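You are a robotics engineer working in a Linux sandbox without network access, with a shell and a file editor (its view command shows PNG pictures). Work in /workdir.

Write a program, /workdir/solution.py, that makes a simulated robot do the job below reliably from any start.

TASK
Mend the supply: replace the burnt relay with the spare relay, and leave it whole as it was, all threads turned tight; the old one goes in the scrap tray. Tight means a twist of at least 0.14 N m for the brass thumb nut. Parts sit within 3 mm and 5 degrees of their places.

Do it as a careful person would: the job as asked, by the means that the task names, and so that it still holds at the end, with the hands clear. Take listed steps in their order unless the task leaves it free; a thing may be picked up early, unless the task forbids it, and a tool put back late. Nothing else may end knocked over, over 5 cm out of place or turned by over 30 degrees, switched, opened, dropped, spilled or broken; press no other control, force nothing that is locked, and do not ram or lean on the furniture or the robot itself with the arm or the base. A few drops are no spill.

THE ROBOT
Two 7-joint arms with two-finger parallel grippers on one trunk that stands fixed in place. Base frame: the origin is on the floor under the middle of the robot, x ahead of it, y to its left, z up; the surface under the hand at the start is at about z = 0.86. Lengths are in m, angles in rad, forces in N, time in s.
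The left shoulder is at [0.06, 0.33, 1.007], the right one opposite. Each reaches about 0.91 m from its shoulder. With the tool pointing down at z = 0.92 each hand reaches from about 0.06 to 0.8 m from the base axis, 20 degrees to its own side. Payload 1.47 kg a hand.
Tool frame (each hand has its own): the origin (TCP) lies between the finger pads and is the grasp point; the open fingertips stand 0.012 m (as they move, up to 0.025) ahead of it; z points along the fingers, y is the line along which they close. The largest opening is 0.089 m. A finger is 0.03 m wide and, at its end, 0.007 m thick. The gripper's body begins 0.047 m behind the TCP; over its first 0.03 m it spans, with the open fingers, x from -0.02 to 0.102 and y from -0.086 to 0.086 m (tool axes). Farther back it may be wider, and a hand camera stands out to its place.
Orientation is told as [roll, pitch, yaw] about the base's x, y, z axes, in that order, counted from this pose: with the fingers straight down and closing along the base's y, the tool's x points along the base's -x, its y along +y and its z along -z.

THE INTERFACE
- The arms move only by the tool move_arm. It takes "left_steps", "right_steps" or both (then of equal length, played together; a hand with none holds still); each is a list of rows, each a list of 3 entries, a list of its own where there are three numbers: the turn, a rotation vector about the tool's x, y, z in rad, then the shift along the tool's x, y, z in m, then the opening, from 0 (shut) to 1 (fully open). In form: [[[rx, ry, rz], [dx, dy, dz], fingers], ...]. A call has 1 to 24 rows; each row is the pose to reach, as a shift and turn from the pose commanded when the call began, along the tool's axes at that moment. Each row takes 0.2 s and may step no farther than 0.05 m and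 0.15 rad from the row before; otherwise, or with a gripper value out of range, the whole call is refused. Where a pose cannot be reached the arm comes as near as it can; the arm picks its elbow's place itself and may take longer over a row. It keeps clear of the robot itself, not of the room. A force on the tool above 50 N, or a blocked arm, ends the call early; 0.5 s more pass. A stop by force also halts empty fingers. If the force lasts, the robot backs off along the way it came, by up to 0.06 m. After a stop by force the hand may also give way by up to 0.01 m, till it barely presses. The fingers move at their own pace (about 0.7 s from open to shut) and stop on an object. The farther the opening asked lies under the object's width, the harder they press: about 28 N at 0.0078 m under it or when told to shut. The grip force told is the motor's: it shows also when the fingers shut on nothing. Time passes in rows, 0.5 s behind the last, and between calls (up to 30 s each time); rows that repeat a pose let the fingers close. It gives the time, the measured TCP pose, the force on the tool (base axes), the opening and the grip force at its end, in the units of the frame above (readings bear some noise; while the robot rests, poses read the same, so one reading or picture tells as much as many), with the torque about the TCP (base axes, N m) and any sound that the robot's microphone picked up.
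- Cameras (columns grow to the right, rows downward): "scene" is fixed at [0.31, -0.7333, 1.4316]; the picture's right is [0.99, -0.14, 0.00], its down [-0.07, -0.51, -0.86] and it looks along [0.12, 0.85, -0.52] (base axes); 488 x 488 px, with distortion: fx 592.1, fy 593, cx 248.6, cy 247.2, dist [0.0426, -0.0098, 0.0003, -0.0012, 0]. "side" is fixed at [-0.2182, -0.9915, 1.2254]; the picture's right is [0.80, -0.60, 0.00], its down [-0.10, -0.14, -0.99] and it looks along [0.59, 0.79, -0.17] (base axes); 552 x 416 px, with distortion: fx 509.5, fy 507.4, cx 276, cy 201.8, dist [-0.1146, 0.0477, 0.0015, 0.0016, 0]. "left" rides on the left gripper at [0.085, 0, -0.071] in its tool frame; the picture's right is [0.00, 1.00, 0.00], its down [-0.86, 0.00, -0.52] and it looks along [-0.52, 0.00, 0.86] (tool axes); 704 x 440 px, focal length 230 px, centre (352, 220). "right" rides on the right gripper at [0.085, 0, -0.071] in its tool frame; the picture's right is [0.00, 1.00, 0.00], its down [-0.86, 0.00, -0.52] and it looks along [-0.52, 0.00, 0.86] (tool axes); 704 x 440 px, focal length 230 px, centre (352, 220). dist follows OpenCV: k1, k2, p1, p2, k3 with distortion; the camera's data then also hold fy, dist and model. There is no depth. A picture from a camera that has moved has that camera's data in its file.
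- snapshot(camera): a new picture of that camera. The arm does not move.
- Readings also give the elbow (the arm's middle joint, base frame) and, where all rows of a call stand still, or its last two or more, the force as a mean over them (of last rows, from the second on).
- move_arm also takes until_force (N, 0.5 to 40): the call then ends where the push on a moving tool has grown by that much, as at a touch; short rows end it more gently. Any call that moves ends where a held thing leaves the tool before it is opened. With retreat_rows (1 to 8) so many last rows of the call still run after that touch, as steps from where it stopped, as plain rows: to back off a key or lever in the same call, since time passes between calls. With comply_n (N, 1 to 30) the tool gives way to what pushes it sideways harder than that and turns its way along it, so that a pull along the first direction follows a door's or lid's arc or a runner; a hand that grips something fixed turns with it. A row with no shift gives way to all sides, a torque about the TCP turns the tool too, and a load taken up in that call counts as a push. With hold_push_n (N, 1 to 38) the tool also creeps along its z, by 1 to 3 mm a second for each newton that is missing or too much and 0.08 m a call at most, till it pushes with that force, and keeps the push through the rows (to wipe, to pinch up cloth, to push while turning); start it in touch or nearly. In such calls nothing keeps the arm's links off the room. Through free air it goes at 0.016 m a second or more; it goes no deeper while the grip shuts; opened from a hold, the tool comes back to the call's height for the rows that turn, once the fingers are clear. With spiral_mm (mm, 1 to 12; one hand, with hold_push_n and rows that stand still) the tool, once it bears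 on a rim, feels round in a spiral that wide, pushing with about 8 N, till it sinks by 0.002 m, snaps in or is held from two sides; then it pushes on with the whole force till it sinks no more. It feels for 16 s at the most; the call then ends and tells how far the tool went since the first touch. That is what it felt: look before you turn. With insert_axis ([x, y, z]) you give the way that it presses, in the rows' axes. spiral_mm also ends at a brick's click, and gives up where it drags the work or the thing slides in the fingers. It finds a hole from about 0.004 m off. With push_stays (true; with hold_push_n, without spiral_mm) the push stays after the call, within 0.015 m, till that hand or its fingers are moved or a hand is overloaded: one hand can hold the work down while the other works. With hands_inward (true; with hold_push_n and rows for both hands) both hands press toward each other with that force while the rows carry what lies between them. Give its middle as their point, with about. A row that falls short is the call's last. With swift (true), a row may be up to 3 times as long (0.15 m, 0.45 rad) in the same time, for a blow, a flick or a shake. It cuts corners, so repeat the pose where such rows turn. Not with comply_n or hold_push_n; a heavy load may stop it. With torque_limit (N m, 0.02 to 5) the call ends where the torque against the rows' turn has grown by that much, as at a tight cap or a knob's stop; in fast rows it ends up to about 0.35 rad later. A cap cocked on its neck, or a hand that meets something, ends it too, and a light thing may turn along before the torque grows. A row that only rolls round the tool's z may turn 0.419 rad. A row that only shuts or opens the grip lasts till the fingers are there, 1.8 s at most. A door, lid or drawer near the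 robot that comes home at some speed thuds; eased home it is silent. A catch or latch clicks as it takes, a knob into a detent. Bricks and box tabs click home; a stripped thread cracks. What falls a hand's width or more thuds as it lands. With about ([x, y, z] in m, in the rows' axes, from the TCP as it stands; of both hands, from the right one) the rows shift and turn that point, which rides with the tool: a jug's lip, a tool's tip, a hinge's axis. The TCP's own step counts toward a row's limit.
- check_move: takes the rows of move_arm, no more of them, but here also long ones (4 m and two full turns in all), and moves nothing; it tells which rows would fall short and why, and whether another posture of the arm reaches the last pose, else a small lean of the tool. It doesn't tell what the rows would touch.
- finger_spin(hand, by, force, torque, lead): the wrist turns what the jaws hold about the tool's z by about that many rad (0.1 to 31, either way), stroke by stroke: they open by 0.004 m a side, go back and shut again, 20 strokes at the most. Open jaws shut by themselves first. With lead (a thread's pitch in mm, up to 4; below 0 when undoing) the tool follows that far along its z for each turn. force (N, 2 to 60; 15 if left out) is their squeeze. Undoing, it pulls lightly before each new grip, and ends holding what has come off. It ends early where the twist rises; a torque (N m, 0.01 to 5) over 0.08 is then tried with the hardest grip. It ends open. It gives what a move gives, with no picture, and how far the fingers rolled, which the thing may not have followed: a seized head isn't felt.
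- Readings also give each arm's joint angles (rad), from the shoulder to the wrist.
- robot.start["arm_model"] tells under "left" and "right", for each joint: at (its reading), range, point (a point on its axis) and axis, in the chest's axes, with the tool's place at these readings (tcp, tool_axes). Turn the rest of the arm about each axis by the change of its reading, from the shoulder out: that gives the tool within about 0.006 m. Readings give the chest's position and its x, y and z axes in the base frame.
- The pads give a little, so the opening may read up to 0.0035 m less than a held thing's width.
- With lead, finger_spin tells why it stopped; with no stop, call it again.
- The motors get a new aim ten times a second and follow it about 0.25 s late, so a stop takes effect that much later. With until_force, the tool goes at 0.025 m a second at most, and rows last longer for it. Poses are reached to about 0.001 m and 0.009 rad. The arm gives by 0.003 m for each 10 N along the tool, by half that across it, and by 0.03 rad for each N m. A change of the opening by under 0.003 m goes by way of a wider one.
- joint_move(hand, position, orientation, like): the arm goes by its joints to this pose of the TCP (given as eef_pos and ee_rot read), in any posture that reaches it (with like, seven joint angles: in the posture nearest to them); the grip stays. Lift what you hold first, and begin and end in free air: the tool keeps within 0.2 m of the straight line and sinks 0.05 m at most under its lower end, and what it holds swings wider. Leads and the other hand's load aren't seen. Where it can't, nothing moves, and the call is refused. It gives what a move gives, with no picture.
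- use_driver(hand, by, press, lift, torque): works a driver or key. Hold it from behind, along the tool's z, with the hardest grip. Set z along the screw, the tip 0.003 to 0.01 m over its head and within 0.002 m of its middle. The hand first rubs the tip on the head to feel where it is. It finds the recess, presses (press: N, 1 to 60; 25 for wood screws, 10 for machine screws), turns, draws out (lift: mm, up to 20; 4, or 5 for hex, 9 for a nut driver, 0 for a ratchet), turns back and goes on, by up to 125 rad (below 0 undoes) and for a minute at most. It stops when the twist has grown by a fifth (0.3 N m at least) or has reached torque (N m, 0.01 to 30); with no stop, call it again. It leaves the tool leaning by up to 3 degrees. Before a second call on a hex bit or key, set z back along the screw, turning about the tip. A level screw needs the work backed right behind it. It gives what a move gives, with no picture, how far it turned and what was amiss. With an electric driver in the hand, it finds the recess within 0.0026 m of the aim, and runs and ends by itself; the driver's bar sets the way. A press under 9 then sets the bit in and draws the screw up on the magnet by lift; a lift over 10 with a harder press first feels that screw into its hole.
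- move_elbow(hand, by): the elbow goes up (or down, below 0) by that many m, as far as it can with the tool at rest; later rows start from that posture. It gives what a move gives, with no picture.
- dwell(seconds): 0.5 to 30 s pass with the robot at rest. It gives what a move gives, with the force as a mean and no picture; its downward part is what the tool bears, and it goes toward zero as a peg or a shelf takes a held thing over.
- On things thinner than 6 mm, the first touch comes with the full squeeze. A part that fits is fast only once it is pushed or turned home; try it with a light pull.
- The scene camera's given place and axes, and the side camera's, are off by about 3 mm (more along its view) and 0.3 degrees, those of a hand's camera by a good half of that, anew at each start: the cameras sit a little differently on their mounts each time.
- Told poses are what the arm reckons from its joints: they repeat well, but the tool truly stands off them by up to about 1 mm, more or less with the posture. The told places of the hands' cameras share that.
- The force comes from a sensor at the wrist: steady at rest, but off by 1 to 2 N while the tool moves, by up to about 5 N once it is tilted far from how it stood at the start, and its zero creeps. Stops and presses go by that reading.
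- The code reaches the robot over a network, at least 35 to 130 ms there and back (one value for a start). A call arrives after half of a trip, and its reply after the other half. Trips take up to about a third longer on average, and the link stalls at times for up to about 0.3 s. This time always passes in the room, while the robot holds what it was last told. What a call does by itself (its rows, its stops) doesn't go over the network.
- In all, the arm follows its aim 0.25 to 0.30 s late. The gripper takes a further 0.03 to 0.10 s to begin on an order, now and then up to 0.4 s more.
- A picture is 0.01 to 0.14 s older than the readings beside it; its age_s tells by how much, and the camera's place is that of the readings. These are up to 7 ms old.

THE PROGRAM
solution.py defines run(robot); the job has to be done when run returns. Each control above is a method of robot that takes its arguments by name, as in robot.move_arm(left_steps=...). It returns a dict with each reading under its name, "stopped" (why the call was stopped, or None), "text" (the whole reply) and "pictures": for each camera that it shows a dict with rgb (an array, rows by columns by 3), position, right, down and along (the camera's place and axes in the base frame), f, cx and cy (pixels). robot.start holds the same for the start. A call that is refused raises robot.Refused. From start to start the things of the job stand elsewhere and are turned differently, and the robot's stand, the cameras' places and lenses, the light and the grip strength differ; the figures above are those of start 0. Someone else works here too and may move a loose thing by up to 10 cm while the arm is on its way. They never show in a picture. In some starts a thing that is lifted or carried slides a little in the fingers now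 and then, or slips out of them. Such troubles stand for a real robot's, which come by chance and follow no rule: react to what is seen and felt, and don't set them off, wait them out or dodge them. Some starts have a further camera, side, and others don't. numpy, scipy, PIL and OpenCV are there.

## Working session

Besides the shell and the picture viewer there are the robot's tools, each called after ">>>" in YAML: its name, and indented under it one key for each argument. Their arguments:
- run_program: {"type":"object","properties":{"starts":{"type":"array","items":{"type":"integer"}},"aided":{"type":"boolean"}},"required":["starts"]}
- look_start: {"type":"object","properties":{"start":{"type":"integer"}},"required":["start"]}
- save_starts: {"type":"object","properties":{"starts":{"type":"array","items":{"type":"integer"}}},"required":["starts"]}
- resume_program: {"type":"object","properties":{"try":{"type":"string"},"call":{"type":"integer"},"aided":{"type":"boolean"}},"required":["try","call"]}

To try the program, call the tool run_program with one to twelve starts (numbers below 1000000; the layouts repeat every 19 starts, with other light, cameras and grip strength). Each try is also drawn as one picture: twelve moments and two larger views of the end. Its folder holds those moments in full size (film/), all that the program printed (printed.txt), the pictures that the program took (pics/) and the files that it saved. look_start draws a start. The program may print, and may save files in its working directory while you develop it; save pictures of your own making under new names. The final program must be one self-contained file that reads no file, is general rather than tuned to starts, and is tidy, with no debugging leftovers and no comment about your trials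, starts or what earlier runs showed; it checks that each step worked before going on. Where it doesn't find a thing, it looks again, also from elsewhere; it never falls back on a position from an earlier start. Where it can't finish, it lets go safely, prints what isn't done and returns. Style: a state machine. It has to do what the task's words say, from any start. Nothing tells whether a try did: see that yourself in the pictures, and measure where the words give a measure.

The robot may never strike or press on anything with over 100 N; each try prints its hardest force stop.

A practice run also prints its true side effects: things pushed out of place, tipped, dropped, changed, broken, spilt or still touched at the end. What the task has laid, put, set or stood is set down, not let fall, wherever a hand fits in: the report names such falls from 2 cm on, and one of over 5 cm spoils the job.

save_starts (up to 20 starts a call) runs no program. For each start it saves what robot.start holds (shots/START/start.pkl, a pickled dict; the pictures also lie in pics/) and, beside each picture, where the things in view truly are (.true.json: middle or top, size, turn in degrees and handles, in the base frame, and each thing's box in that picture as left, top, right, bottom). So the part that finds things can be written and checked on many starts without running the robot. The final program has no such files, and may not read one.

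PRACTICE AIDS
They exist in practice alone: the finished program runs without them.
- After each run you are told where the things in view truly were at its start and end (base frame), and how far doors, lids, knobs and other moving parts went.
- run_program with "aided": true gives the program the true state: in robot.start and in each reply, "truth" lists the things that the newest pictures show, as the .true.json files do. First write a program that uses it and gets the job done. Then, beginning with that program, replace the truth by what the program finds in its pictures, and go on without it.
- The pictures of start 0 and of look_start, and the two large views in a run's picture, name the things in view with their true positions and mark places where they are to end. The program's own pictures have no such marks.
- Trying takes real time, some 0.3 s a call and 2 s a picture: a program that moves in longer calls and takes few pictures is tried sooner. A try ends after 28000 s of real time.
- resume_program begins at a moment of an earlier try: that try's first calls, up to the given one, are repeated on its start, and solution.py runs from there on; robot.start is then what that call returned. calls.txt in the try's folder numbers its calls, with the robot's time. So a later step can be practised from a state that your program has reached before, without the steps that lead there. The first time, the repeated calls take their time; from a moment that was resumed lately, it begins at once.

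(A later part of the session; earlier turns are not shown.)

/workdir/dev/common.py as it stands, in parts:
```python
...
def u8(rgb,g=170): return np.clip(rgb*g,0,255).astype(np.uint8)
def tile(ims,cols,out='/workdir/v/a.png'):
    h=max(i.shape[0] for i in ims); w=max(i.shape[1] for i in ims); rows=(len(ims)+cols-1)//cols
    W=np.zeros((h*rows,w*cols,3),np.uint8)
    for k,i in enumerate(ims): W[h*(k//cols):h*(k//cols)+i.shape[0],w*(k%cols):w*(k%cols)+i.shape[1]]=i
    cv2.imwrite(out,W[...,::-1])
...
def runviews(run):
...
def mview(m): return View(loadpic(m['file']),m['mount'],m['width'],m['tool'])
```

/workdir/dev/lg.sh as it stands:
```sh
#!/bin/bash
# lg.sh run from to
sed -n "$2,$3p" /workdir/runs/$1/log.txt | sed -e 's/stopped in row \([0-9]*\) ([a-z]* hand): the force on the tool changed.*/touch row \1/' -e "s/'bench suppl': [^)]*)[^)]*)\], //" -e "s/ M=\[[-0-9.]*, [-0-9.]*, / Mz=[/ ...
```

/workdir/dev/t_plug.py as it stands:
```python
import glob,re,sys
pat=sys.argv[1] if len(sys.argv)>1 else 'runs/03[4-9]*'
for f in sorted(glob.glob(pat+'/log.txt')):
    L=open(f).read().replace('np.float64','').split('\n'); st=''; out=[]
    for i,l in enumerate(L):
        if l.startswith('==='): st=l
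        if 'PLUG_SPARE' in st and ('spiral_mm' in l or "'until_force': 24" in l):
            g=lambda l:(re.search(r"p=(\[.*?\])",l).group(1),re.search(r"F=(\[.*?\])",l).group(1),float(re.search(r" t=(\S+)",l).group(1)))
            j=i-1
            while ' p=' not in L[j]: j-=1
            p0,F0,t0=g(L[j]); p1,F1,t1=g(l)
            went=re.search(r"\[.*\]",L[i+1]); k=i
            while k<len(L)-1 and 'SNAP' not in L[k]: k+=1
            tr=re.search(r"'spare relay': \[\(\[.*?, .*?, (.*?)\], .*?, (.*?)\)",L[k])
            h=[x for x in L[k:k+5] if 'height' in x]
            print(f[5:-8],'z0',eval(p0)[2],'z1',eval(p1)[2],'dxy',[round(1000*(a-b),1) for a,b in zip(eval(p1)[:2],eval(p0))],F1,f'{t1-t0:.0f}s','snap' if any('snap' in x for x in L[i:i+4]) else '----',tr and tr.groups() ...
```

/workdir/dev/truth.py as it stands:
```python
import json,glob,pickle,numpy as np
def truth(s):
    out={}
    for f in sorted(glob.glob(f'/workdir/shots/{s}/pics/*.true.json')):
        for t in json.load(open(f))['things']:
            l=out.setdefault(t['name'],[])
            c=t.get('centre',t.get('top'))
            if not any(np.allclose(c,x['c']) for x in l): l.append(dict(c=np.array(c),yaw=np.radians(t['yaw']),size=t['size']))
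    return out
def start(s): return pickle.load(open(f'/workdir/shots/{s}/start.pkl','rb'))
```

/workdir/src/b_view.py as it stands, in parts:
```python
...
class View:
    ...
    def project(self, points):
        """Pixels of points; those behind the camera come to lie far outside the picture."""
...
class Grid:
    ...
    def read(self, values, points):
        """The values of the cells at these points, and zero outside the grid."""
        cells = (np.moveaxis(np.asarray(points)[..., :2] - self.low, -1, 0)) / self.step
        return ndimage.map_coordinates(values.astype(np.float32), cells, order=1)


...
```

```bash
cd /workdir; python3 dev/t_plug.py 'runs/040*'; grep -B7 "joint_move was refused" runs/040_start67/log.txt | sed -E "s/np.float64//g; s/'//g; s/ M=\[[^]]*\]//" | cut -c1-220;  dev/lg.sh 040_start89 1 2000 200 | awk '/=== PLUG_SPARE/{c++} c>=1' | grep -v "SNAP\|joint\|near\|touch" | sed -n '10,60p' | sed -E 's/np.float64//; s/ Mz=.*w=/ w=/'; cat > /tmp/p.py <<'E'
exec(open('/workdir/dev/common.py').read())
ms=[m for m in runviews(sys.argv[1]) if m['state']=='RECOVER' and m['part']==sys.argv[2]][:6]
ims=[]
for m in ms:
    v=mview(m); c=v.project(np.array([m['truth'][sys.argv[2]][0][0]]))[0].astype(int)
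    im=u8(np.maximum(v.rgb,0)**0.7); im=np.pad(im,((100,100),(100,100),(0,0)))[c[1]+100-70:c[1]+170,c[0]+100-70:c[0]+170]
    ims.append(cv2.resize(im,None,fx=2.5,fy=2.5,interpolation=cv2.INTER_CUBIC))
tile(ims,3)
E
python3 /tmp/p.py 040_start89 'spare relay'
```

```text
040_start67 z0 0.9288 z1 0.9277 dxy [-0.1, -0.1] [-0.4, 0.5, 0.5] 2s ---- ('0.895', '2') -0.07
040_start67 z0 0.9277 z1 0.9237 dxy [-2.0, -3.4] [-0.5, 0.4, 0.7] 9s snap ('0.895', '2') -0.07
040_start73 z0 0.9257 z1 0.9249 dxy [-0.3, 0.0] [-0.2, 0.0, 0.2] 3s ---- ('0.894', '0') 0.02
040_start73 z0 0.9249 z1 0.9201 dxy [-0.5, -0.3] [0.2, -0.3, 0.1] 9s snap ('0.894', '0') 0.02
040_start79 z0 0.9296 z1 0.9226 dxy [0.8, -0.2] [1.2, 0.0, 1.2] 3s snap ('0.894', '0') -0.84
040_start81 z0 0.926 z1 0.9239 dxy [0.3, 0.4] [0.1, 0.3, 0.3] 3s ---- ('0.895', '2') -0.75
040_start81 z0 0.9239 z1 0.9211 dxy [-2.2, -2.4] [0.8, 0.6, 0.9] 8s snap ('0.895', '2') -0.75
040_start82 z0 0.9276 z1 0.924 dxy [0.8, 0.0] [-0.2, -0.5, 0.0] 3s ---- ('0.895', '3') 1.04
040_start82 z0 0.924 z1 0.9208 dxy [-2.4, -1.8] [-0.6, -0.7, 0.5] 7s snap ('0.895', '3') 1.04
040_start83 z0 0.9258 z1 0.9242 dxy [0.1, 0.0] [-0.2, 0.0, 0.9] 3s ---- ('0.894', '0') 0.44
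040_start83 z0 0.9242 z1 0.9201 dxy [-1.1, -0.5] [-0.6, 0.1, 0.9] 11s snap ('0.894', '0') 0.44
040_start84 z0 0.9258 z1 0.9249 dxy [-0.5, 0.2] [-1.2, 0.3, 0.9] 2s ---- ('0.894', '0') -0.89
040_start84 z0 0.9249 z1 0.9202 dxy [-1.3, -0.7] [-0.7, 0.7, 0.7] 8s snap ('0.894', '0') -0.89
040_start85 z0 0.9263 z1 0.9249 dxy [0.3, 0.1] [0.2, 0.2, 0.3] 2s ---- ('0.894', '0') -1.22
040_start85 z0 0.9249 z1 0.9209 dxy [-0.1, 0.4] [-0.4, 0.3, 0.7] 8s snap ('0.894', '0') -1.22
040_start86 z0 0.9261 z1 0.9248 dxy [-0.3, -0.1] [0.2, -0.4, 0.2] 3s ---- ('0.895', '3') -1.76
040_start86 z0 0.9248 z1 0.9208 dxy [-2.2, 0.5] [-0.3, -0.6, 0.5] 7s snap ('0.895', '3') -1.76
040_start87 z0 0.9264 z1 0.9209 dxy [0.7, -0.1] [-0.4, 0.4, 0.8] 3s snap ('0.894', '0') -1.48
040_start88 z0 0.9253 z1 0.9243 dxy [-0.1, 0.1] [0.0, 0.4, 1.2] 3s ---- ('0.894', '0') 0.15
040_start88 z0 0.9243 z1 0.9196 dxy [-0.9, 0.6] [-0.3, 0.9, 1.0] 8s snap ('0.894', '0') 0.15
  58 t=110.4 move_ r {n: 13, rz: 1.078, d: [0.0, 0.0, -0.7], o: 0.0} p=[0.3759, 0.1009, 0.9608] r=[-0.005, 0.0, 0.396] F=[-0.9, 0.8, 0.2] w=0.0213 g=28.0
  59 t=112.6 move_ r {until_force: 4.0, n: 8, rz: 0.0, d: [0.0, -0.1, -15.0], o: 0.0} p=[0.3764, 0.1008, 0.9754] r=[-0.003, 0.0, 0.395] F=[0.1, 0.2, -0.1] w=0.0213 g=27.9
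=== PARK_NUT nut t=112.6 call 59
    free_place nut -> [0.3100 -0.0460 0.8600 yaw 3.64 tilt 0.00]
  60 t=113.6 move_ r {n: 1, rz: -0.0, d: [-0.0, -0.0, -9.6], o: 0.0} p=[0.3762, 0.1006, 0.9857] r=[-0.003, 0.0, 0.395] F=[-0.1, 0.2, -0.3] w=0.0213 g=28.4
  61 t=115.6 move_ r {n: 7, rz: 0.158, d: [58.7, -54.9, 0.5], o: 0.0} p=[0.3435, 0.0275, 0.9853] r=[-0.005, 0.002, 0.236] F=[0.0, 0.2, 0.0] w=0.0213 g=27.7
   REFUSED joint_move it found no way there; nothing moved
PARK_NUT: joint_move was refused: it found no way there; nothing moved.
=== PARK_NUT nut t=115.6 call 61
    free_place nut -> [0.3100 -0.0460 0.8600 yaw 3.64 tilt 0.00]
  62 t=117.9 move_ r {n: 7, rz: 0.172, d: [49.7, -63.5, 0.7], o: 0.0} p=[0.3101, -0.046, 0.9849] r=[-0.002, -0.003, 0.068] F=[-0.3, 0.0, 0.0] w=0.0213 g=28.0
   REFUSED joint_move it found no way there; nothing moved
PARK_NUT: joint_move was refused: it found no way there; nothing moved.
  195 t=323.9 move_ r {until_force: 9.0, n: 10, rz: -0.0, d: [0.1, 0.0, -18.0], o: 0.0} p=[0.4339, -0.3187, 0.926] r=[0.002, 0.005, 1.496] F=[0.0, 0.0, -0.2] w=0.0281 g=28.1
  196 t=325.1 move_ r {n: 3, rz: -0.0, d: [0.4, 0.1, -74.1], o: 0.0} p=[0.4332, -0.3186, 0.9992] r=[0.003, 0.005, 1.496] F=[0.0, 0.3, -0.3] w=0.0281 g=28.0
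  197 t=327.5 move_ r {n: 9, rz: 0.137, d: [-72.5, -72.4, -6.0], o: 0.0} p=[0.5113, -0.2523, 1.0051] r=[0.002, -0.004, 1.358] F=[-0.1, 0.0, 0.6] w=0.0281 g=27.7
  199 t=330.6 move_ r {n: 9, rz: 0.182, d: [-82.3, -61.2, -4.9], o: 0.0} p=[0.5883, -0.1836, 1.0093] r=[-0.002, 0.002, 1.176] F=[-0.1, 0.3, -0.3] w=0.0281 g=28.0
  203 t=333.7 move_ r {n: 2, rz: 0.013, d: [36.1, 2.3, 15.5], o: 0.0} p=[0.5728, -0.2174, 0.9945] r=[0.004, 0.007, 1.159] F=[-0.5, -0.2, 0.4] w=0.0007 g=3.4
  205 t=335.9 move_ r {n: 1, rz: 0.0, d: [0.0, 0.0, 0.0], o: 35.0} p=[0.5726, -0.2171, 0.9945] r=[0.004, 0.007, 1.159] F=[-0.6, 0.1, 0.4] w=0.0348 g=0.0
PLUG_SPARE: the spare relay slipped out of the fingers.
=== RECOVER spare relay t=335.9 call 205
  210 t=344.0 move_ r {n: 1, rz: 0.0, d: [0.0, 0.0, 0.0], o: 35.0} p=[0.5727, -0.2175, 1.1003] r=[0.002, 0.0, -0.325] F=[0.1, 0.6, 0.3] w=0.0348 g=0.1
    lying_at s=0.96 n=186
    examine spare relay [ 0.56  -0.18   0.903] -> [0.5871 -0.1866 0.8836 yaw 163.51 tilt 90.00]
    locate spare relay -> [0.5871 -0.1866 0.8836 yaw 163.51 tilt 90.00] centre [ 0.5668 -0.1737  0.8836] axis [-0.84  0.54  0.  ]
=== PLUG_SPARE spare relay t=356.9 call 222
    grasp spare relay right [-0.0000 0.0132 0.0240 yaw 90.00 tilt 90.00] clear -1.4
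  223 t=387.9 move_ r {n: 1, rz: 0.0, d: [0.0, 0.0, 0.0], o: (55.5)} p=[0.5517, -0.1977, 1.0053] r=[-0.003, -0.002, 1.131] F=[-0.1, 0.3, 0.1] w=0.0559 g=0.0
  224 t=388.8 move_ r {n: 2, rz: 0.127, d: [-28.1, -3.4, 20.4], o: (55.5)} p=[0.5667, -0.1734, 0.9846] r=[0.002, 0.004, 1.005] F=[-0.5, 0.5, 0.2] w=0.0559 g=0.1
  227 t=392.2 move_ r {until_force: 6.0, n: 8, rz: -0.005, d: [-0.6, -0.5, 37.6], o: (55.5)} p=[0.5668, -0.174, 0.9475] r=[0.002, 0.002, 1.005] F=[-0.1, 0.0, 0.4] w=0.0559 g=0.0
  230 t=394.5 move_ r {until_force: 6.0, n: 10, rz: 0.002, d: [-0.4, 0.2, 45.8], o: (55.5)} p=[0.5675, -0.1738, 0.9457] r=[0.003, 0.003, 1.014] F=[-0.7, -0.1, 0.6] w=0.0559 g=0.1
  231 t=395.4 move_ r {n: 2, rz: 0.0, d: [0.1, 0.0, -39.3], o: (55.5)} p=[0.5664, -0.1741, 0.9851] r=[0.002, 0.002, 1.014] F=[-0.1, 0.1, 0.6] w=0.0559 g=0.2
PLUG_SPARE: something bars the way to the spare relay.
=== RECOVER spare relay t=395.4 call 231
  236 t=404.0 move_ r {n: 1, rz: 0.0, d: [0.0, 0.0, 0.0], o: 35.0} p=[0.5873, -0.1863, 1.1] r=[0.002, 0.0, -0.274] F=[-0.2, 0.5, 0.0] w=0.0348 g=0.0
    lying_at s=0.97 n=186
    examine spare relay [ 0.566 -0.175  0.895] -> [0.5871 -0.1864 0.8838 yaw 6.78 tilt 90.00]
    locate spare relay -> [0.5871 -0.1864 0.8838 yaw 6.78 tilt 90.00] centre [ 0.5668 -0.1736  0.8838] axis [-0.85  0.53  0.  ]
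=== PLUG_SPARE spare relay t=416.9 call 248
    grasp spare relay right [0.0000 -0.0132 0.0240 yaw 90.00 tilt 90.00] clear -1.5
  249 t=448.0 move_ r {n: 1, rz: 0.0, d: [0.0, 0.0, 0.0], o: (55.5)} p=[0.5575, -0.1926, 1.0053] r=[-0.002, -0.002, 1.142] F=[-0.4, 0.4, -0.2] w=0.0559 g=0.1
  253 t=455.4 move_ r {until_force: 6.0, n: 8, rz: -0.008, d: [-0.4, -0.0, 38.1], o: (55.5)} p=[0.5659, -0.1739, 0.9465] r=[0.005, 0.002, -2.124] F=[0.0, 0.4, 0.3] w=0.0559 g=0.0
  256 t=457.7 move_ r {until_force: 6.0, n: 10, rz: 0.0, d: [0.6, 0.7, 45.0], o: (55.5)} p=[0.5667, -0.1739, 0.9463] r=[0.003, 0.002, -2.124] F=[-0.3, 0.6, 0.6] w=0.0559 g=0.1
  257 t=458.7 move_ r {n: 2, rz: 0.0, d: [0.1, 0.0, -38.7], o: (55.5)} p=[0.566, -0.1741, 0.9844] r=[-0.004, 0.004, -2.124] F=[-0.5, -0.2, -0.6] w=0.0559 g=0.1
PLUG_SPARE: something bars the way to the spare relay.
=== RECOVER spare relay t=458.7 call 257
  262 t=463.7 move_ r {n: 1, rz: 0.0, d: [0.0, 0.0, 0.0], o: 35.0} p=[0.5876, -0.1865, 1.1002] r=[0.002, -0.002, -0.278] F=[-0.1, 0.3, 0.0] w=0.0348 g=0.0
    lying_at s=0.98 n=186
    examine spare relay [ 0.566 -0.175  0.895] -> [0.5872 -0.1863 0.8834 yaw 22.16 tilt 90.00]
    locate spare relay -> [0.5872 -0.1863 0.8834 yaw 22.16 tilt 90.00] centre [ 0.5669 -0.1736  0.8834] axis [-0.85  0.53  0.  ]
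=== PLUG_SPARE spare relay t=476.8 call 274
    grasp spare relay right [-0.0013 -0.0156 0.0240 yaw -90.00 tilt 90.00] clear -1.4
  275 t=507.8 move_ r {n: 1, rz: 0.0, d: [0.0, 0.0, 0.0], o: (55.5)} p=[0.5573, -0.1931, 1.0048] r=[0.0, -0.003, 1.143] F=[-0.2, 0.2, 0.0] w=0.0559 g=0.0
  276 t=508.8 move_ r {n: 2, rz: 0.13, d: [-20.4, -0.4, 19.9], o: (55.5)} p=[0.5661, -0.1743, 0.9854] r=[0.0, -0.194, 1.014] F=[-0.3, 0.3, 0.0] w=0.0559 g=0.0
  279 t=512.1 move_ r {until_force: 6.0, n: 8, rz: 0.003, d: [6.2, -0.1, 35.5], o: (55.5)} p=[0.5663, -0.1738, 0.9491] r=[0.002, -0.204, 1.005] F=[-0.2, 0.1, 0.2] w=0.0559 g=0.0
  282 t=514.5 move_ r {until_force: 6.0, n: 10, rz: -0.008, d: [9.6, -0.4, 44.5], o: (55.5)} p=[0.5668, -0.174, 0.9483] r=[0.003, -0.204, 1.005] F=[-0.6, 0.3, 1.0] w=0.0559 g=0.4
  283 t=515.4 move_ r {n: 2, rz: 0.0, d: [-7.4, -0.0, -35.9], o: (55.5)} p=[0.5663, -0.174, 0.9845] r=[0.002, -0.204, 1.005] F=[-0.1, 0.1, -0.4] w=0.0559 g=0.1
PLUG_SPARE: something bars the way to the spare relay.
=== RECOVER spare relay t=515.4 call 283
  288 t=523.8 move_ r {n: 1, rz: 0.0, d: [0.0, 0.0, 0.0], o: 35.0} p=[0.5877, -0.1861, 1.1002] r=[0.003, 0.0, -0.277] F=[0.3, 0.2, -0.3] w=0.0348 g=0.1
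    lying_at s=0.97 n=186
    examine spare relay [ 0.565 -0.175  0.896] -> [0.5872 -0.1865 0.8837 yaw -3.00 tilt 90.00]
    locate spare relay -> [0.5872 -0.1865 0.8837 yaw -3.00 tilt 90.00] centre [ 0.5669 -0.1737  0.8837] axis [-0.85  0.53  0.  ]
=== PLUG_SPARE spare relay t=536.7 call 300
```

View /workdir/v/a.png

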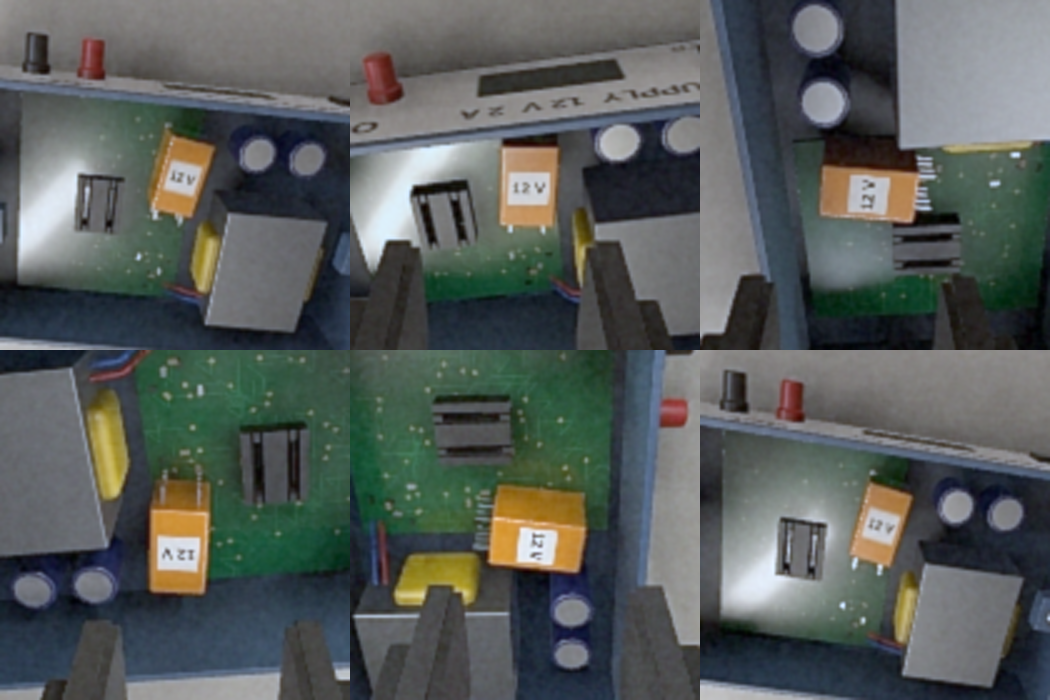

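```bash
cd /workdir; ls; wc -l src/*; cat build.sh; cat src/a_base.py
```

```text
build.sh
dev
old
pics
runs
shots
solution.py
src
start0
v
  140 src/a_base.py
  127 src/b_view.py
  261 src/c_shape.py
  257 src/d_find.py
  263 src/e_arm.py
  171 src/f_parts.py
  444 src/g_bench.py
  421 src/h_job.py
 2084 total
#!/bin/bash
# [HOOK=dev/x.py] build.sh [final | TRY CALL]
cd /workdir
if [ "$1" = final ]; then cat src/*.py > solution.py; else cat src/*.py dev/wrap.py $HOOK > solution.py
  if [ -n "$2" ]; then echo "_RESUME = '$(cat runs/$1/state_$2.txt)'" >> solution.py; fi
fi
python3 -c "import ast;ast.parse(open('solution.py').read())" && python3 -c "import solution" && wc -l solution.py
"""Replace the burnt relay of a bench supply with the spare one.

The job runs as a state machine over what is known of the parts (see Job).  Each
part is found by fitting a model of its edges to the pictures.  It is looked at
again just before it is gripped or set down, and every step is checked by sight
or touch before the next one begins.
"""
import copy
import math
from collections import Counter, namedtuple
from contextlib import suppress
from enum import Enum, auto
from itertools import combinations, product

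import cv2
import numpy as np
from scipy import ndimage
from scipy.optimize import least_squares
from scipy.spatial.transform import Rotation

# ---------------------------------------------------------------------- sizes
# Lengths are in metres.  A part's frame has its origin in the middle of its
# underside, with z up and x along the supply's long side.

BENCH = 0.86                        # height of the bench top
CASE = (0.200, 0.120, 0.064)
WALL = 0.003
COVER = (0.200, 0.120, 0.003)
HANDLE = (0.060, 0.014, 0.020)
STUD_X, STUD_TOP = 0.086, 0.077     # the studs, in the case's frame
SOCKET = (0.036, 0.0, 0.0137)       # a relay that is plugged in, likewise
RELAY = (0.021, 0.028, 0.0415)      # with its pins
PINS = 0.0065
NUT_RADIUS, NUT_HEIGHT = 0.011, 0.013
COLLAR_RADIUS, COLLAR = 0.0065, 0.004   # the nut's narrow lower end
PITCH = 0.0008
TRAY = (0.129, 0.099, 0.030)
TRAY_FLOOR = 0.004

HANDS = ("right", "left")
SHOULDER = {"right": np.array([0.06, -0.33, 1.007]), "left": np.array([0.06, 0.33, 1.007])}
FULL_OPENING = 0.0888
DOWN = np.diag([-1.0, 1.0, -1.0, 1.0])      # the tool's axes at zero roll, pitch and yaw
HALF_TURN = np.diag([-1.0, -1.0, 1.0, 1.0])


# ---------------------------------------------------------------------- poses

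def pose(position=(0, 0, 0), turn=(0, 0, 0)):
    """A 4 x 4 pose from a position and a rotation vector."""
    matrix = np.eye(4)
    matrix[:3, :3] = Rotation.from_rotvec(turn).as_matrix()
    matrix[:3, 3] = position
    return matrix


def level(x, y, z, yaw=0.0):
    return pose((x, y, z), (0, 0, yaw))


def shifted(matrix, x=0.0, y=0.0, z=0.0):
    """The pose moved along the base's axes."""
    return pose((x, y, z)) @ matrix


def at_height(matrix, z):
    return shifted(matrix, z=z - matrix[2, 3])


def levelled(matrix, z):
    return level(matrix[0, 3], matrix[1, 3], z, yaw_of(matrix))


def either_way(matrix):
    """Both poses in which a part that is alike end for end fills a place."""
    return [matrix, matrix @ HALF_TURN]


def inverse(matrix):
    return np.linalg.inv(matrix)


def carry(matrix, points):
    """Points of a frame, told in the frame that holds it."""
    return np.asarray(points, float) @ matrix[:3, :3].T + matrix[:3, 3]


def raised(points, z):
    """Points of a level plane at this height."""
    return np.insert(points, 2, z, axis=-1)


def turn_of(matrix):
    return Rotation.from_matrix(matrix[:3, :3]).as_rotvec()


def yaw_of(matrix):
    return math.atan2(-matrix[0, 1], matrix[1, 1])


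def tilt_of(matrix):
    return math.acos(min(1.0, abs(matrix[2, 2])))


def heading(angle):
    return np.array([math.cos(angle), math.sin(angle)])


def wrap(angle, period=2 * math.pi):
    return (angle + period / 2) % period - period / 2


def apart(a, b):
    """The level distance between two poses."""
    return float(np.linalg.norm(a[:2, 3] - b[:2, 3]))


def block(size, x=0.0, y=0.0, z=0.0):
    """The low and the high corner of a box that stands at this place."""
    half = np.array([size[0] / 2, size[1] / 2, 0.0])
    return np.array([-half, half + (0, 0, size[2])]) + (x, y, z)


def corners(low, high):
    return np.array([(x, y, z) for x in (low[0], high[0]) for y in (low[1], high[1])
                     for z in (low[2], high[2])])


def entries(points, eye, blocks):
    """At what share of their way the lines from points to an eye enter each block, or nan."""
    sight = eye - points
    ends = (np.array(blocks)[:, :, None] - points) / np.where(sight == 0, 1e-9, sight)
    enter, leave = ends.min(1).max(2), ends.max(1).min(2)
    return np.where(enter < leave, enter, np.nan)


def fingertip_lead(opening):
    """How far the fingertips stand ahead of the TCP; the fingers swing on links."""
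    return math.sqrt(0.055 ** 2 - (opening / 2 - 0.0089) ** 2) - 0.030
```

```bash
cd /workdir; cat src/e_arm.py src/f_parts.py
```

```text
# ----------------------------------------------------------------------- arms

HOVER = 0.985           # the height of the TCP at which an empty hand clears all on the bench
HEADROOM = 0.953        # and the height at which what it carries does
FULL_STRETCH = 0.643    # from shoulder to wrist
EASY_STRETCH = 0.630
LEAST_STRETCH = 0.215
FULL_TWIST = 2.9        # of the wrist, counted from where the camera is on the far side
UPPER_ARM, FOREARM, WRIST_DROP, WRIST_OFFSET = 0.2977, 0.3512, 0.247, 0.076


def drawn_up(tool, height):
    """The tool's pose so much higher, on a way that runs edgeways with its pads."""
    way = UP - tool[2, 1] * tool[:3, 1]
    return shifted(tool, *way * height / way[2])


class Setback(Exception):
    """A step did not work out."""


class Arm:
    """One arm with its gripper and its camera."""

    def __init__(self, robot, name, readings):
        self.robot, self.name, self.readings = robot, name, readings
        self.shoulder = SHOULDER[name]
        self.opening = FULL_OPENING     # as ordered
        self.mount = None               # the camera's true place against its told one
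        self.load = None                # the part in the fingers
        self.grasp = None               # the tool's pose in that part's frame
        self.source = None              # the tool's pose where it took that part
        self.parked = False

    @property
    def tool(self):
        turn = Rotation.from_euler("xyz", self.readings[f"{self.name}_ee_rot"]).as_rotvec()
        return pose(self.readings[f"{self.name}_eef_pos"], turn) @ DOWN

    @property
    def width(self):
        return self.readings[f"{self.name}_gripper_width"]

    @property
    def twisting(self):
        """The twist on the tool, counter-clockwise as seen from above."""
        return self.readings[f"{self.name}_moment"][2]

    @property
    def held(self):
        """The pose of the part in the fingers."""
        return self.tool @ inverse(self.grasp)

    @property
    def cruise(self):
        """The height at which the hand clears all on the bench with what it holds."""
        hanging = self.tool[2, 3] - self.load.kind.shape.bottom(self.held) if self.load else 0.0
        return max(HOVER, HEADROOM + hanging)

    def call(self, control, **arguments):
        try:
            reply = getattr(self.robot, control)(**arguments)
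        except self.robot.Refused as refusal:
            raise Setback(f"{control} was refused: {refusal}") from refusal
        self.readings.update(reply)
        if self.load and self.width < self.load.width(self.grasp) - 0.005:
            part = self.unload(Status.LOST)
            self.rest()
            self.set_fingers(0.035)
            raise Setback(f"the {part.name} slipped out of the fingers")
        return reply

    def take(self, part, where):
        """Note that a part at this pose is in the hand, where the pads have centred it."""
        held = inverse(self.tool) @ where
        self.grasp = inverse(shifted(held, y=-carry(held, part.kind.shape.centre)[1]))
        self.load, self.source, part.status = part, self.tool, Status.HELD

    def unload(self, status):
        """Note that the held part leaves the hand where it is now, and return it."""
        part = self.load
        part.pose, part.status = self.held, status
        self.load = self.grasp = None
        return part

    # What the arm can reach.

    def azimuth(self, tool):
        return math.atan2(tool[1, 3] - self.shoulder[1], tool[0, 3] - self.shoulder[0])

    def twist(self, tool):
        return wrap(yaw_of(tool) - self.azimuth(tool) - math.pi)

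    def with_twist(self, position, twist):
        """The pose of the tool that points down at this place, with the wrist so turned."""
        return level(*position, twist + self.azimuth(pose(position)) + math.pi) @ DOWN

    def wrist(self, tool):
        along = tool[:3, 2]
        flange = tool[:3, 3] - WRIST_DROP * along - self.shoulder
        outward = flange - (flange @ along) * along
        return flange - WRIST_OFFSET * outward / np.linalg.norm(outward)

    def stretch(self, tool):
        return float(np.linalg.norm(self.wrist(tool)))

    def strain(self, tool):
        """How unwelcome it is to work at this pose; infinite where it cannot be done."""
        stretch = max(self.stretch(tool), self.stretch(at_height(tool, HOVER)))
        crowding = tool[1, 3] * -np.sign(self.shoulder[1])      # on the other arm's side
        if (not LEAST_STRETCH < stretch < FULL_STRETCH or abs(self.twist(tool)) > FULL_TWIST
                or crowding > 0.21 or tool[2, 2] > 0):
            return math.inf
        return max(0.0, stretch - EASY_STRETCH) * 200

    def within_reach(self, tool):
        """The pose, drawn in toward the shoulder as far as it has to be."""
        while self.stretch(tool) > FULL_STRETCH:
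            tool = shifted(tool, *-0.002 * heading(self.azimuth(tool)))
        return tool

    def posture(self, tool):
        """Joint angles with the elbow upright, which keeps it off the wall and the other arm."""
        wrist = self.wrist(tool)
        span = min(np.linalg.norm(wrist), 0.648)
        bend = math.acos((UPPER_ARM ** 2 + FOREARM ** 2 - span ** 2) / (2 * UPPER_ARM * FOREARM))
        lift = math.acos((UPPER_ARM ** 2 + span ** 2 - FOREARM ** 2) / (2 * UPPER_ARM * span))
        second = math.atan2(math.hypot(*wrist[:2]), wrist[2]) - lift - 0.177
        fourth = math.pi + 0.4 - bend
        azimuth = self.azimuth(tool)
        sixth = math.pi - second - fourth + math.asin(tool[:2, 2] @ heading(azimuth))
        last = self.twist(tool) * (1 if self.name == "left" else -1)
        return [-azimuth, second, 0.0, fourth, 0.0, sixth, last]

    # Moving.

    def play(self, steps, **options):
        """Run poses, each told in the frame of the tool as it stands."""
        rows = [[turn_of(step).tolist(), step[:3, 3].tolist(), self.opening / FULL_OPENING]
                for step in steps]
        self.parked = False
        return self.call("move_arm", **{f"{self.name}_steps": rows}, **options)

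    def move(self, target, step=0.03, **options):
        """Go straight to a nearby pose."""
        change = inverse(self.tool) @ target
        shift, turn = change[:3, 3], turn_of(change)
        needed = max(np.linalg.norm(shift) / step, np.linalg.norm(turn) / 0.12)
        count = min(max(1, math.ceil(needed)), 24)
        return self.play([pose(shift * k / count, turn * k / count)
                          for k in range(1, count + 1)], **options)

    def rise(self, height, step=0.03, **options):
        """Go up or down by so much, and leave the aim otherwise as it is."""
        return self.move(shifted(self.tool, z=height), step, **options)

    def feel_down(self, depth, force=3.0):
        """Sink gently by this depth at the most; true if something was touched."""
        return self.rise(-depth, 0.0015, until_force=force)["stopped"] is not None

    def draw_out(self, height, force):
        """Rise gently by this height; if something holds back with this force, sink again."""
        start = self.tool
        free = self.rise(height, 0.002, until_force=force)["stopped"] is None
        if not free:
            self.move(start)
        return free

    def snap_in(self, force):
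        """Press straight down with this force; true if something was heard to snap home."""
        return "snap" in self.rise(-0.03, 0.002, until_force=force)["text"]

    def feel_round(self, force, millimetres):
        """Feel for a hole in a spiral and press home with this force; true if one was found."""
        reply = self.play([np.eye(4)] * 2, hold_push_n=force, spiral_mm=millimetres)
        return "it sank" in reply["text"]

    def is_caught(self, way):
        """Whether the held part is stopped on both sides when it is moved a little along a way."""
        middle = self.tool
        stops = [self.move(shifted(middle, *side * way), 0.0006, until_force=3.0)["stopped"]
                 for side in (0.0045, -0.0045)]
        self.move(middle)
        return all(stops)

    def ease_to(self, target, tolerance=0.0004):
        """Come down onto a pose in short steps, each of which mends what is left of the error."""
        for height in (0.004, 0.002, 0.0, 0.0, 0.0):
            self.move(drawn_up(target, height), 0.015)
            turned = abs(wrap(yaw_of(self.tool) - yaw_of(target)))
            if height == 0 and apart(self.tool, target) < tolerance and turned < 10 * tolerance:
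                break

    def withdraw(self):
        height = self.cruise - self.tool[2, 3]
        if height > 0.004:
            above = shifted(self.tool, z=height) if self.load else drawn_up(self.tool, height)
            self.move(self.within_reach(above))

    def hover(self, target):
        """Go to the place over a pose, or as near to it as the arm reaches."""
        self.travel(self.within_reach(at_height(target, self.cruise)))

    def travel(self, target):
        """Go to a pose at or above the cruising height, by legs short enough to be straight.

        A load is carried slowly, so that it is not thrown far if it slips.
        """
        self.withdraw()
        start, step = self.tool, 0.012 if self.load else 0.03
        first, last = (np.clip(self.twist(tool), -3.0, 3.0) for tool in (start, target))
        distance = np.linalg.norm(target[:3, 3] - start[:3, 3])
        if distance < 0.04 and abs(last - first) < 0.3:
            self.move(target, step)
        else:
            legs = math.ceil(max(distance / 0.15, abs(last - first) / 2 if self.load else 1))
            for share in np.arange(1, legs + 1) / legs:
                position = start[:3, 3] + share * (target[:3, 3] - start[:3, 3])
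                via = self.within_reach(self.with_twist(position, first + share * (last - first)))
                via = target if share == 1 else via
                if self.load:
                    self.move(via, step)
                self._swing(via)
        if np.linalg.norm(self.tool[:3, 3] - target[:3, 3]) > 0.01:
            raise Setback(f"the {self.name} hand did not get where it was sent")

    def _swing(self, target):
        self.parked = False
        angles = Rotation.from_matrix((target @ DOWN)[:3, :3]).as_euler("xyz")
        self.call("joint_move", hand=self.name, position=target[:3, 3].tolist(),
                  orientation=angles.tolist(), like=self.posture(target))

    def park(self):
        """Hold the hand high on its own side, looking at the bench."""
        if not self.parked:
            side = np.sign(self.shoulder[1])
            self.travel(self.with_twist((0.40, 0.34 * side, 1.27), 2.4 * side))
            self.parked = True

    def roll(self, angle, lead=0.0, **options):
        """Turn about the tool's axis, clockwise as seen from above, and advance along it."""
        count = max(1, math.ceil(abs(angle) / 0.41))
        return self.play([pose((0, 0, lead * k / count), (0, 0, angle * k / count))
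                          for k in range(1, count + 1)], **options)

    def set_fingers(self, opening):
        self.opening = min(opening, FULL_OPENING)
        self.play([np.eye(4)])

    def rest(self):
        self.call("dwell", seconds=0.5)

    # Looking.

    def view(self, picture):
        return View(picture, self.mount, self.width, self.tool)

    def look(self):
        if not self.parked:
            self.rest()
        return self.view(self.call("snapshot", camera=self.name)["pictures"][self.name])


# ---------------------------------------------------------------------- parts

class Status(Enum):
    FITTED = auto()     # at its place in the supply
    HELD = auto()
    LOOSE = auto()      # lying at a known place
    LOST = auto()       # fallen or moved, and not yet found again
    SCRAPPED = auto()


def open_box(size, wall, floor):
    length, width, height = size
    return ([block((length, width, floor))]
            + [block((wall, width, height), x=side * (length - wall) / 2) for side in (-1, 1)]
            + [block((length, wall, height), y=side * (width - wall) / 2) for side in (-1, 1)])


# What the hand has to keep clear of in and on the case.
CASE_BLOCKS = (
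    open_box(CASE, WALL, 0.007)
    + [block((0.022, 0.018, CASE[2]), side * 0.088) for side in (-1, 1)]            # lugs
    + [block((0.005, 0.005, STUD_TOP), side * STUD_X) for side in (-1, 1)]
    + [block((0.04, 0.014, 0.04), side * 0.05, -side * 0.067) for side in (-1, 1)]  # terminals
    + [block((0.062, 0.060, 0.050), -0.047, 0.018),                                 # transformer
       block((0.042, 0.020, 0.042), -0.044, -0.037),                                # capacitors
       block((0.025, 0.032, SOCKET[2] + PINS), SOCKET[0])])

PAD_WIDTH = 0.030
FINGER_ROOM = 0.014     # how much wider than a part the fingers open
TIPPING_LEAN = 1.1      # of the hand that takes a part in order to turn it up


def hand_points(opening):
    """Points all over the low parts of the gripper and its camera, in the tool's frame."""
    tip = fingertip_lead(opening)
    finger = [(x, opening / 2 + share * (0.007 + max(0.0, 0.25 * back - 0.002)), tip - back)
              for x in np.linspace(-0.5, 0.5, 5) * PAD_WIDTH for share in (0, 1)
              for back in np.arange(0, 0.07, 0.006)]
    body = [(x, y, -0.047) for x in (-0.02, 0.0, 0.02) for y in np.arange(0, 0.076, 0.0125)]
    body += [(x, y, -0.047) for x in np.arange(0.042, 0.103, 0.015) for y in (0.0, 0.015, 0.03)]
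    wrist = [(0.045 * x, 0.045 * abs(y), z) for x, y in circle(1, 8) for z in (-0.1, -0.15, -0.2)]
    half = np.array(finger + body + wrist)
    return np.vstack([half, half * (1, -1, 1)])


# How the hand may stand to a part: its lean, and its shift across the pads.
STANCES = ([(lean, 0.0) for lean in (0.0, -0.2, 0.2, -0.35, 0.35, -0.5, 0.5)]
           + [(0.0, -0.009), (0.0, 0.009)])


class Part:
    """A thing to be handled.  seat is its place in the supply's frame, where it has one."""

    SIDES = 4           # from which it can be gripped
    GRIP = 0.0          # the height of the TCP in the part's frame when it is held squarely
    SEAT_PLAY = 0.002   # how high over its seat it may be, and still count as being there

    def __init__(self, name, kind, blocks, status, seat=None):
        self.name, self.kind, self.blocks, self.status, self.seat = name, kind, blocks, status, seat
        self.finder = kind      # for when it may lie any way up
        self.size = np.ptp(np.vstack(blocks), axis=0)
        cells = Grid(-self.size[:2] / 2, self.size[:2] / 2 + 1e-6, self.size[0] / 10).points
        self.footprint = raised(cells.reshape(-1, 2), 0.0)
        self.pose = None
        self.just_found = False
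        self.blocked = []       # the tool's poses that could not be reached at it

    @property
    def centre(self):
        return carry(self.pose, self.kind.shape.centre)

    @property
    def quarters(self):
        """By how many quarter turns it is tipped over."""
        return round(2 * math.acos(np.clip(self.pose[2, 2], -1, 1)) / math.pi)

    @property
    def bottom(self):
        return self.kind.shape.bottom(self.pose)

    def lying(self, where):
        """A copy at another pose, to plan with."""
        part = copy.copy(self)
        part.pose = where
        return part

    def width(self, grasp):
        """Between the pads; the last block is the one that is gripped."""
        return np.ptp(self.blocks[-1], axis=0)[np.argmax(np.abs(grasp[:3, 1]))]

    def is_square(self, grasp):
        """Whether a grasp is good enough to fit the part with."""
        return grasp[2, 2] < -0.995 and math.dist(grasp[:3, 3], (0, 0, self.GRIP)) < 0.005

    def from_above(self, stances):
        """Grasps all round the part's top, which lean about the middle of the pads."""
        pads = pose((0, 0, 0.012))
        return [level(0, 0, self.GRIP, 2 * math.pi * k / self.SIDES) @ DOWN
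                @ pads @ pose((shift, 0, 0), (0, lean, 0)) @ inverse(pads)
                for lean, shift in stances for k in range(self.SIDES)]

    def pinch(self, closing, lean, shift=0.0):
        """A grasp on the part as it lies, with the lower corner of the pads just off the ground."""
        along = closing * closing[2] - UP
        along /= np.linalg.norm(along)
        tool = np.eye(4)
        tool[:3, :3] = np.column_stack([np.cross(closing, along), closing, along])
        tool = tool @ pose(turn=(0, lean, 0))
        across = tool[:3, 0] * (1 if tool[2, 0] >= 0 else -1)
        corner = self.centre - across * PAD_WIDTH * max(0.0, 0.5 - abs(lean) / 1.6)
        corner[2] = max(self.centre[2] - 0.012, self.bottom + 0.002 + 0.02 * abs(closing[2]))
        tool[:3, 3] = corner + across * PAD_WIDTH / 2 - tool[:3, 2] * fingertip_lead(0.022)
        return inverse(self.pose) @ tool @ pose((shift, 0, 0))

    def pinches(self):
        closings = [self.pose[:3, :2] @ way for way in circle(1, self.SIDES)]
        closings += [self.pose[:3, 2], -self.pose[:3, 2]]
        return [self.pinch(closing, *stance)
                for closing in closings if abs(closing[2]) < 0.6 for stance in STANCES]

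    def tipping(self, azimuth):
        """The grasp for a quarter turn away from an arm at this azimuth, and the pose after it."""
        rightward = np.append(heading(azimuth - math.pi / 2), 0.0)
        closing = max((self.pose[:3, :2] @ way for way in circle(1, self.SIDES)), key=rightward.dot)
        turned = pose(self.centre, -closing * math.pi / 2) @ shifted(self.pose, *-self.centre)
        turned = shifted(turned, z=BENCH - self.lying(turned).bottom)
        return self.pinch(closing, TIPPING_LEAN), turned


class Cover(Part):
    SIDES, GRIP = 2, 0.030

    def __init__(self):
        super().__init__("cover", THE_COVER, [block(COVER), block(HANDLE, z=COVER[2])],
                         Status.FITTED, level(0, 0, CASE[2]))
        self.finder = THE_HANDLE

    @property
    def quarters(self):
        """None to speak of: however it leans, the hand that has its handle rights it."""
        return 0

    def grasps(self):
        return self.from_above(STANCES[:5])


class Relay(Part):
    GRIP = 0.047

    def __init__(self, name, kind, status):
        super().__init__(name, kind, [block(RELAY)], status, level(*SOCKET))

    def grasps(self):
        standing = self.from_above(STANCES) if self.quarters == 0 else []
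        return standing + (self.pinches() if self.pose[2, 2] < 0.98 else [])


class Nut(Part):
    SIDES, GRIP, SEAT_PLAY = 16, 0.0275, 0.008

    def __init__(self, side):
        super().__init__("nut", A_NUT, [block((2 * NUT_RADIUS, 2 * NUT_RADIUS, NUT_HEIGHT))],
                         Status.FITTED, level(side * STUD_X, 0, CASE[2] + COVER[2]))
        self.rise = 0.0         # how far up its stud it is
        self.tight = True

    def grasps(self):
        if self.pose[2, 2] < 0.98:
            return self.pinches()
        return self.from_above(STANCES[:1] + STANCES[-2:]) + self.pinches()
```

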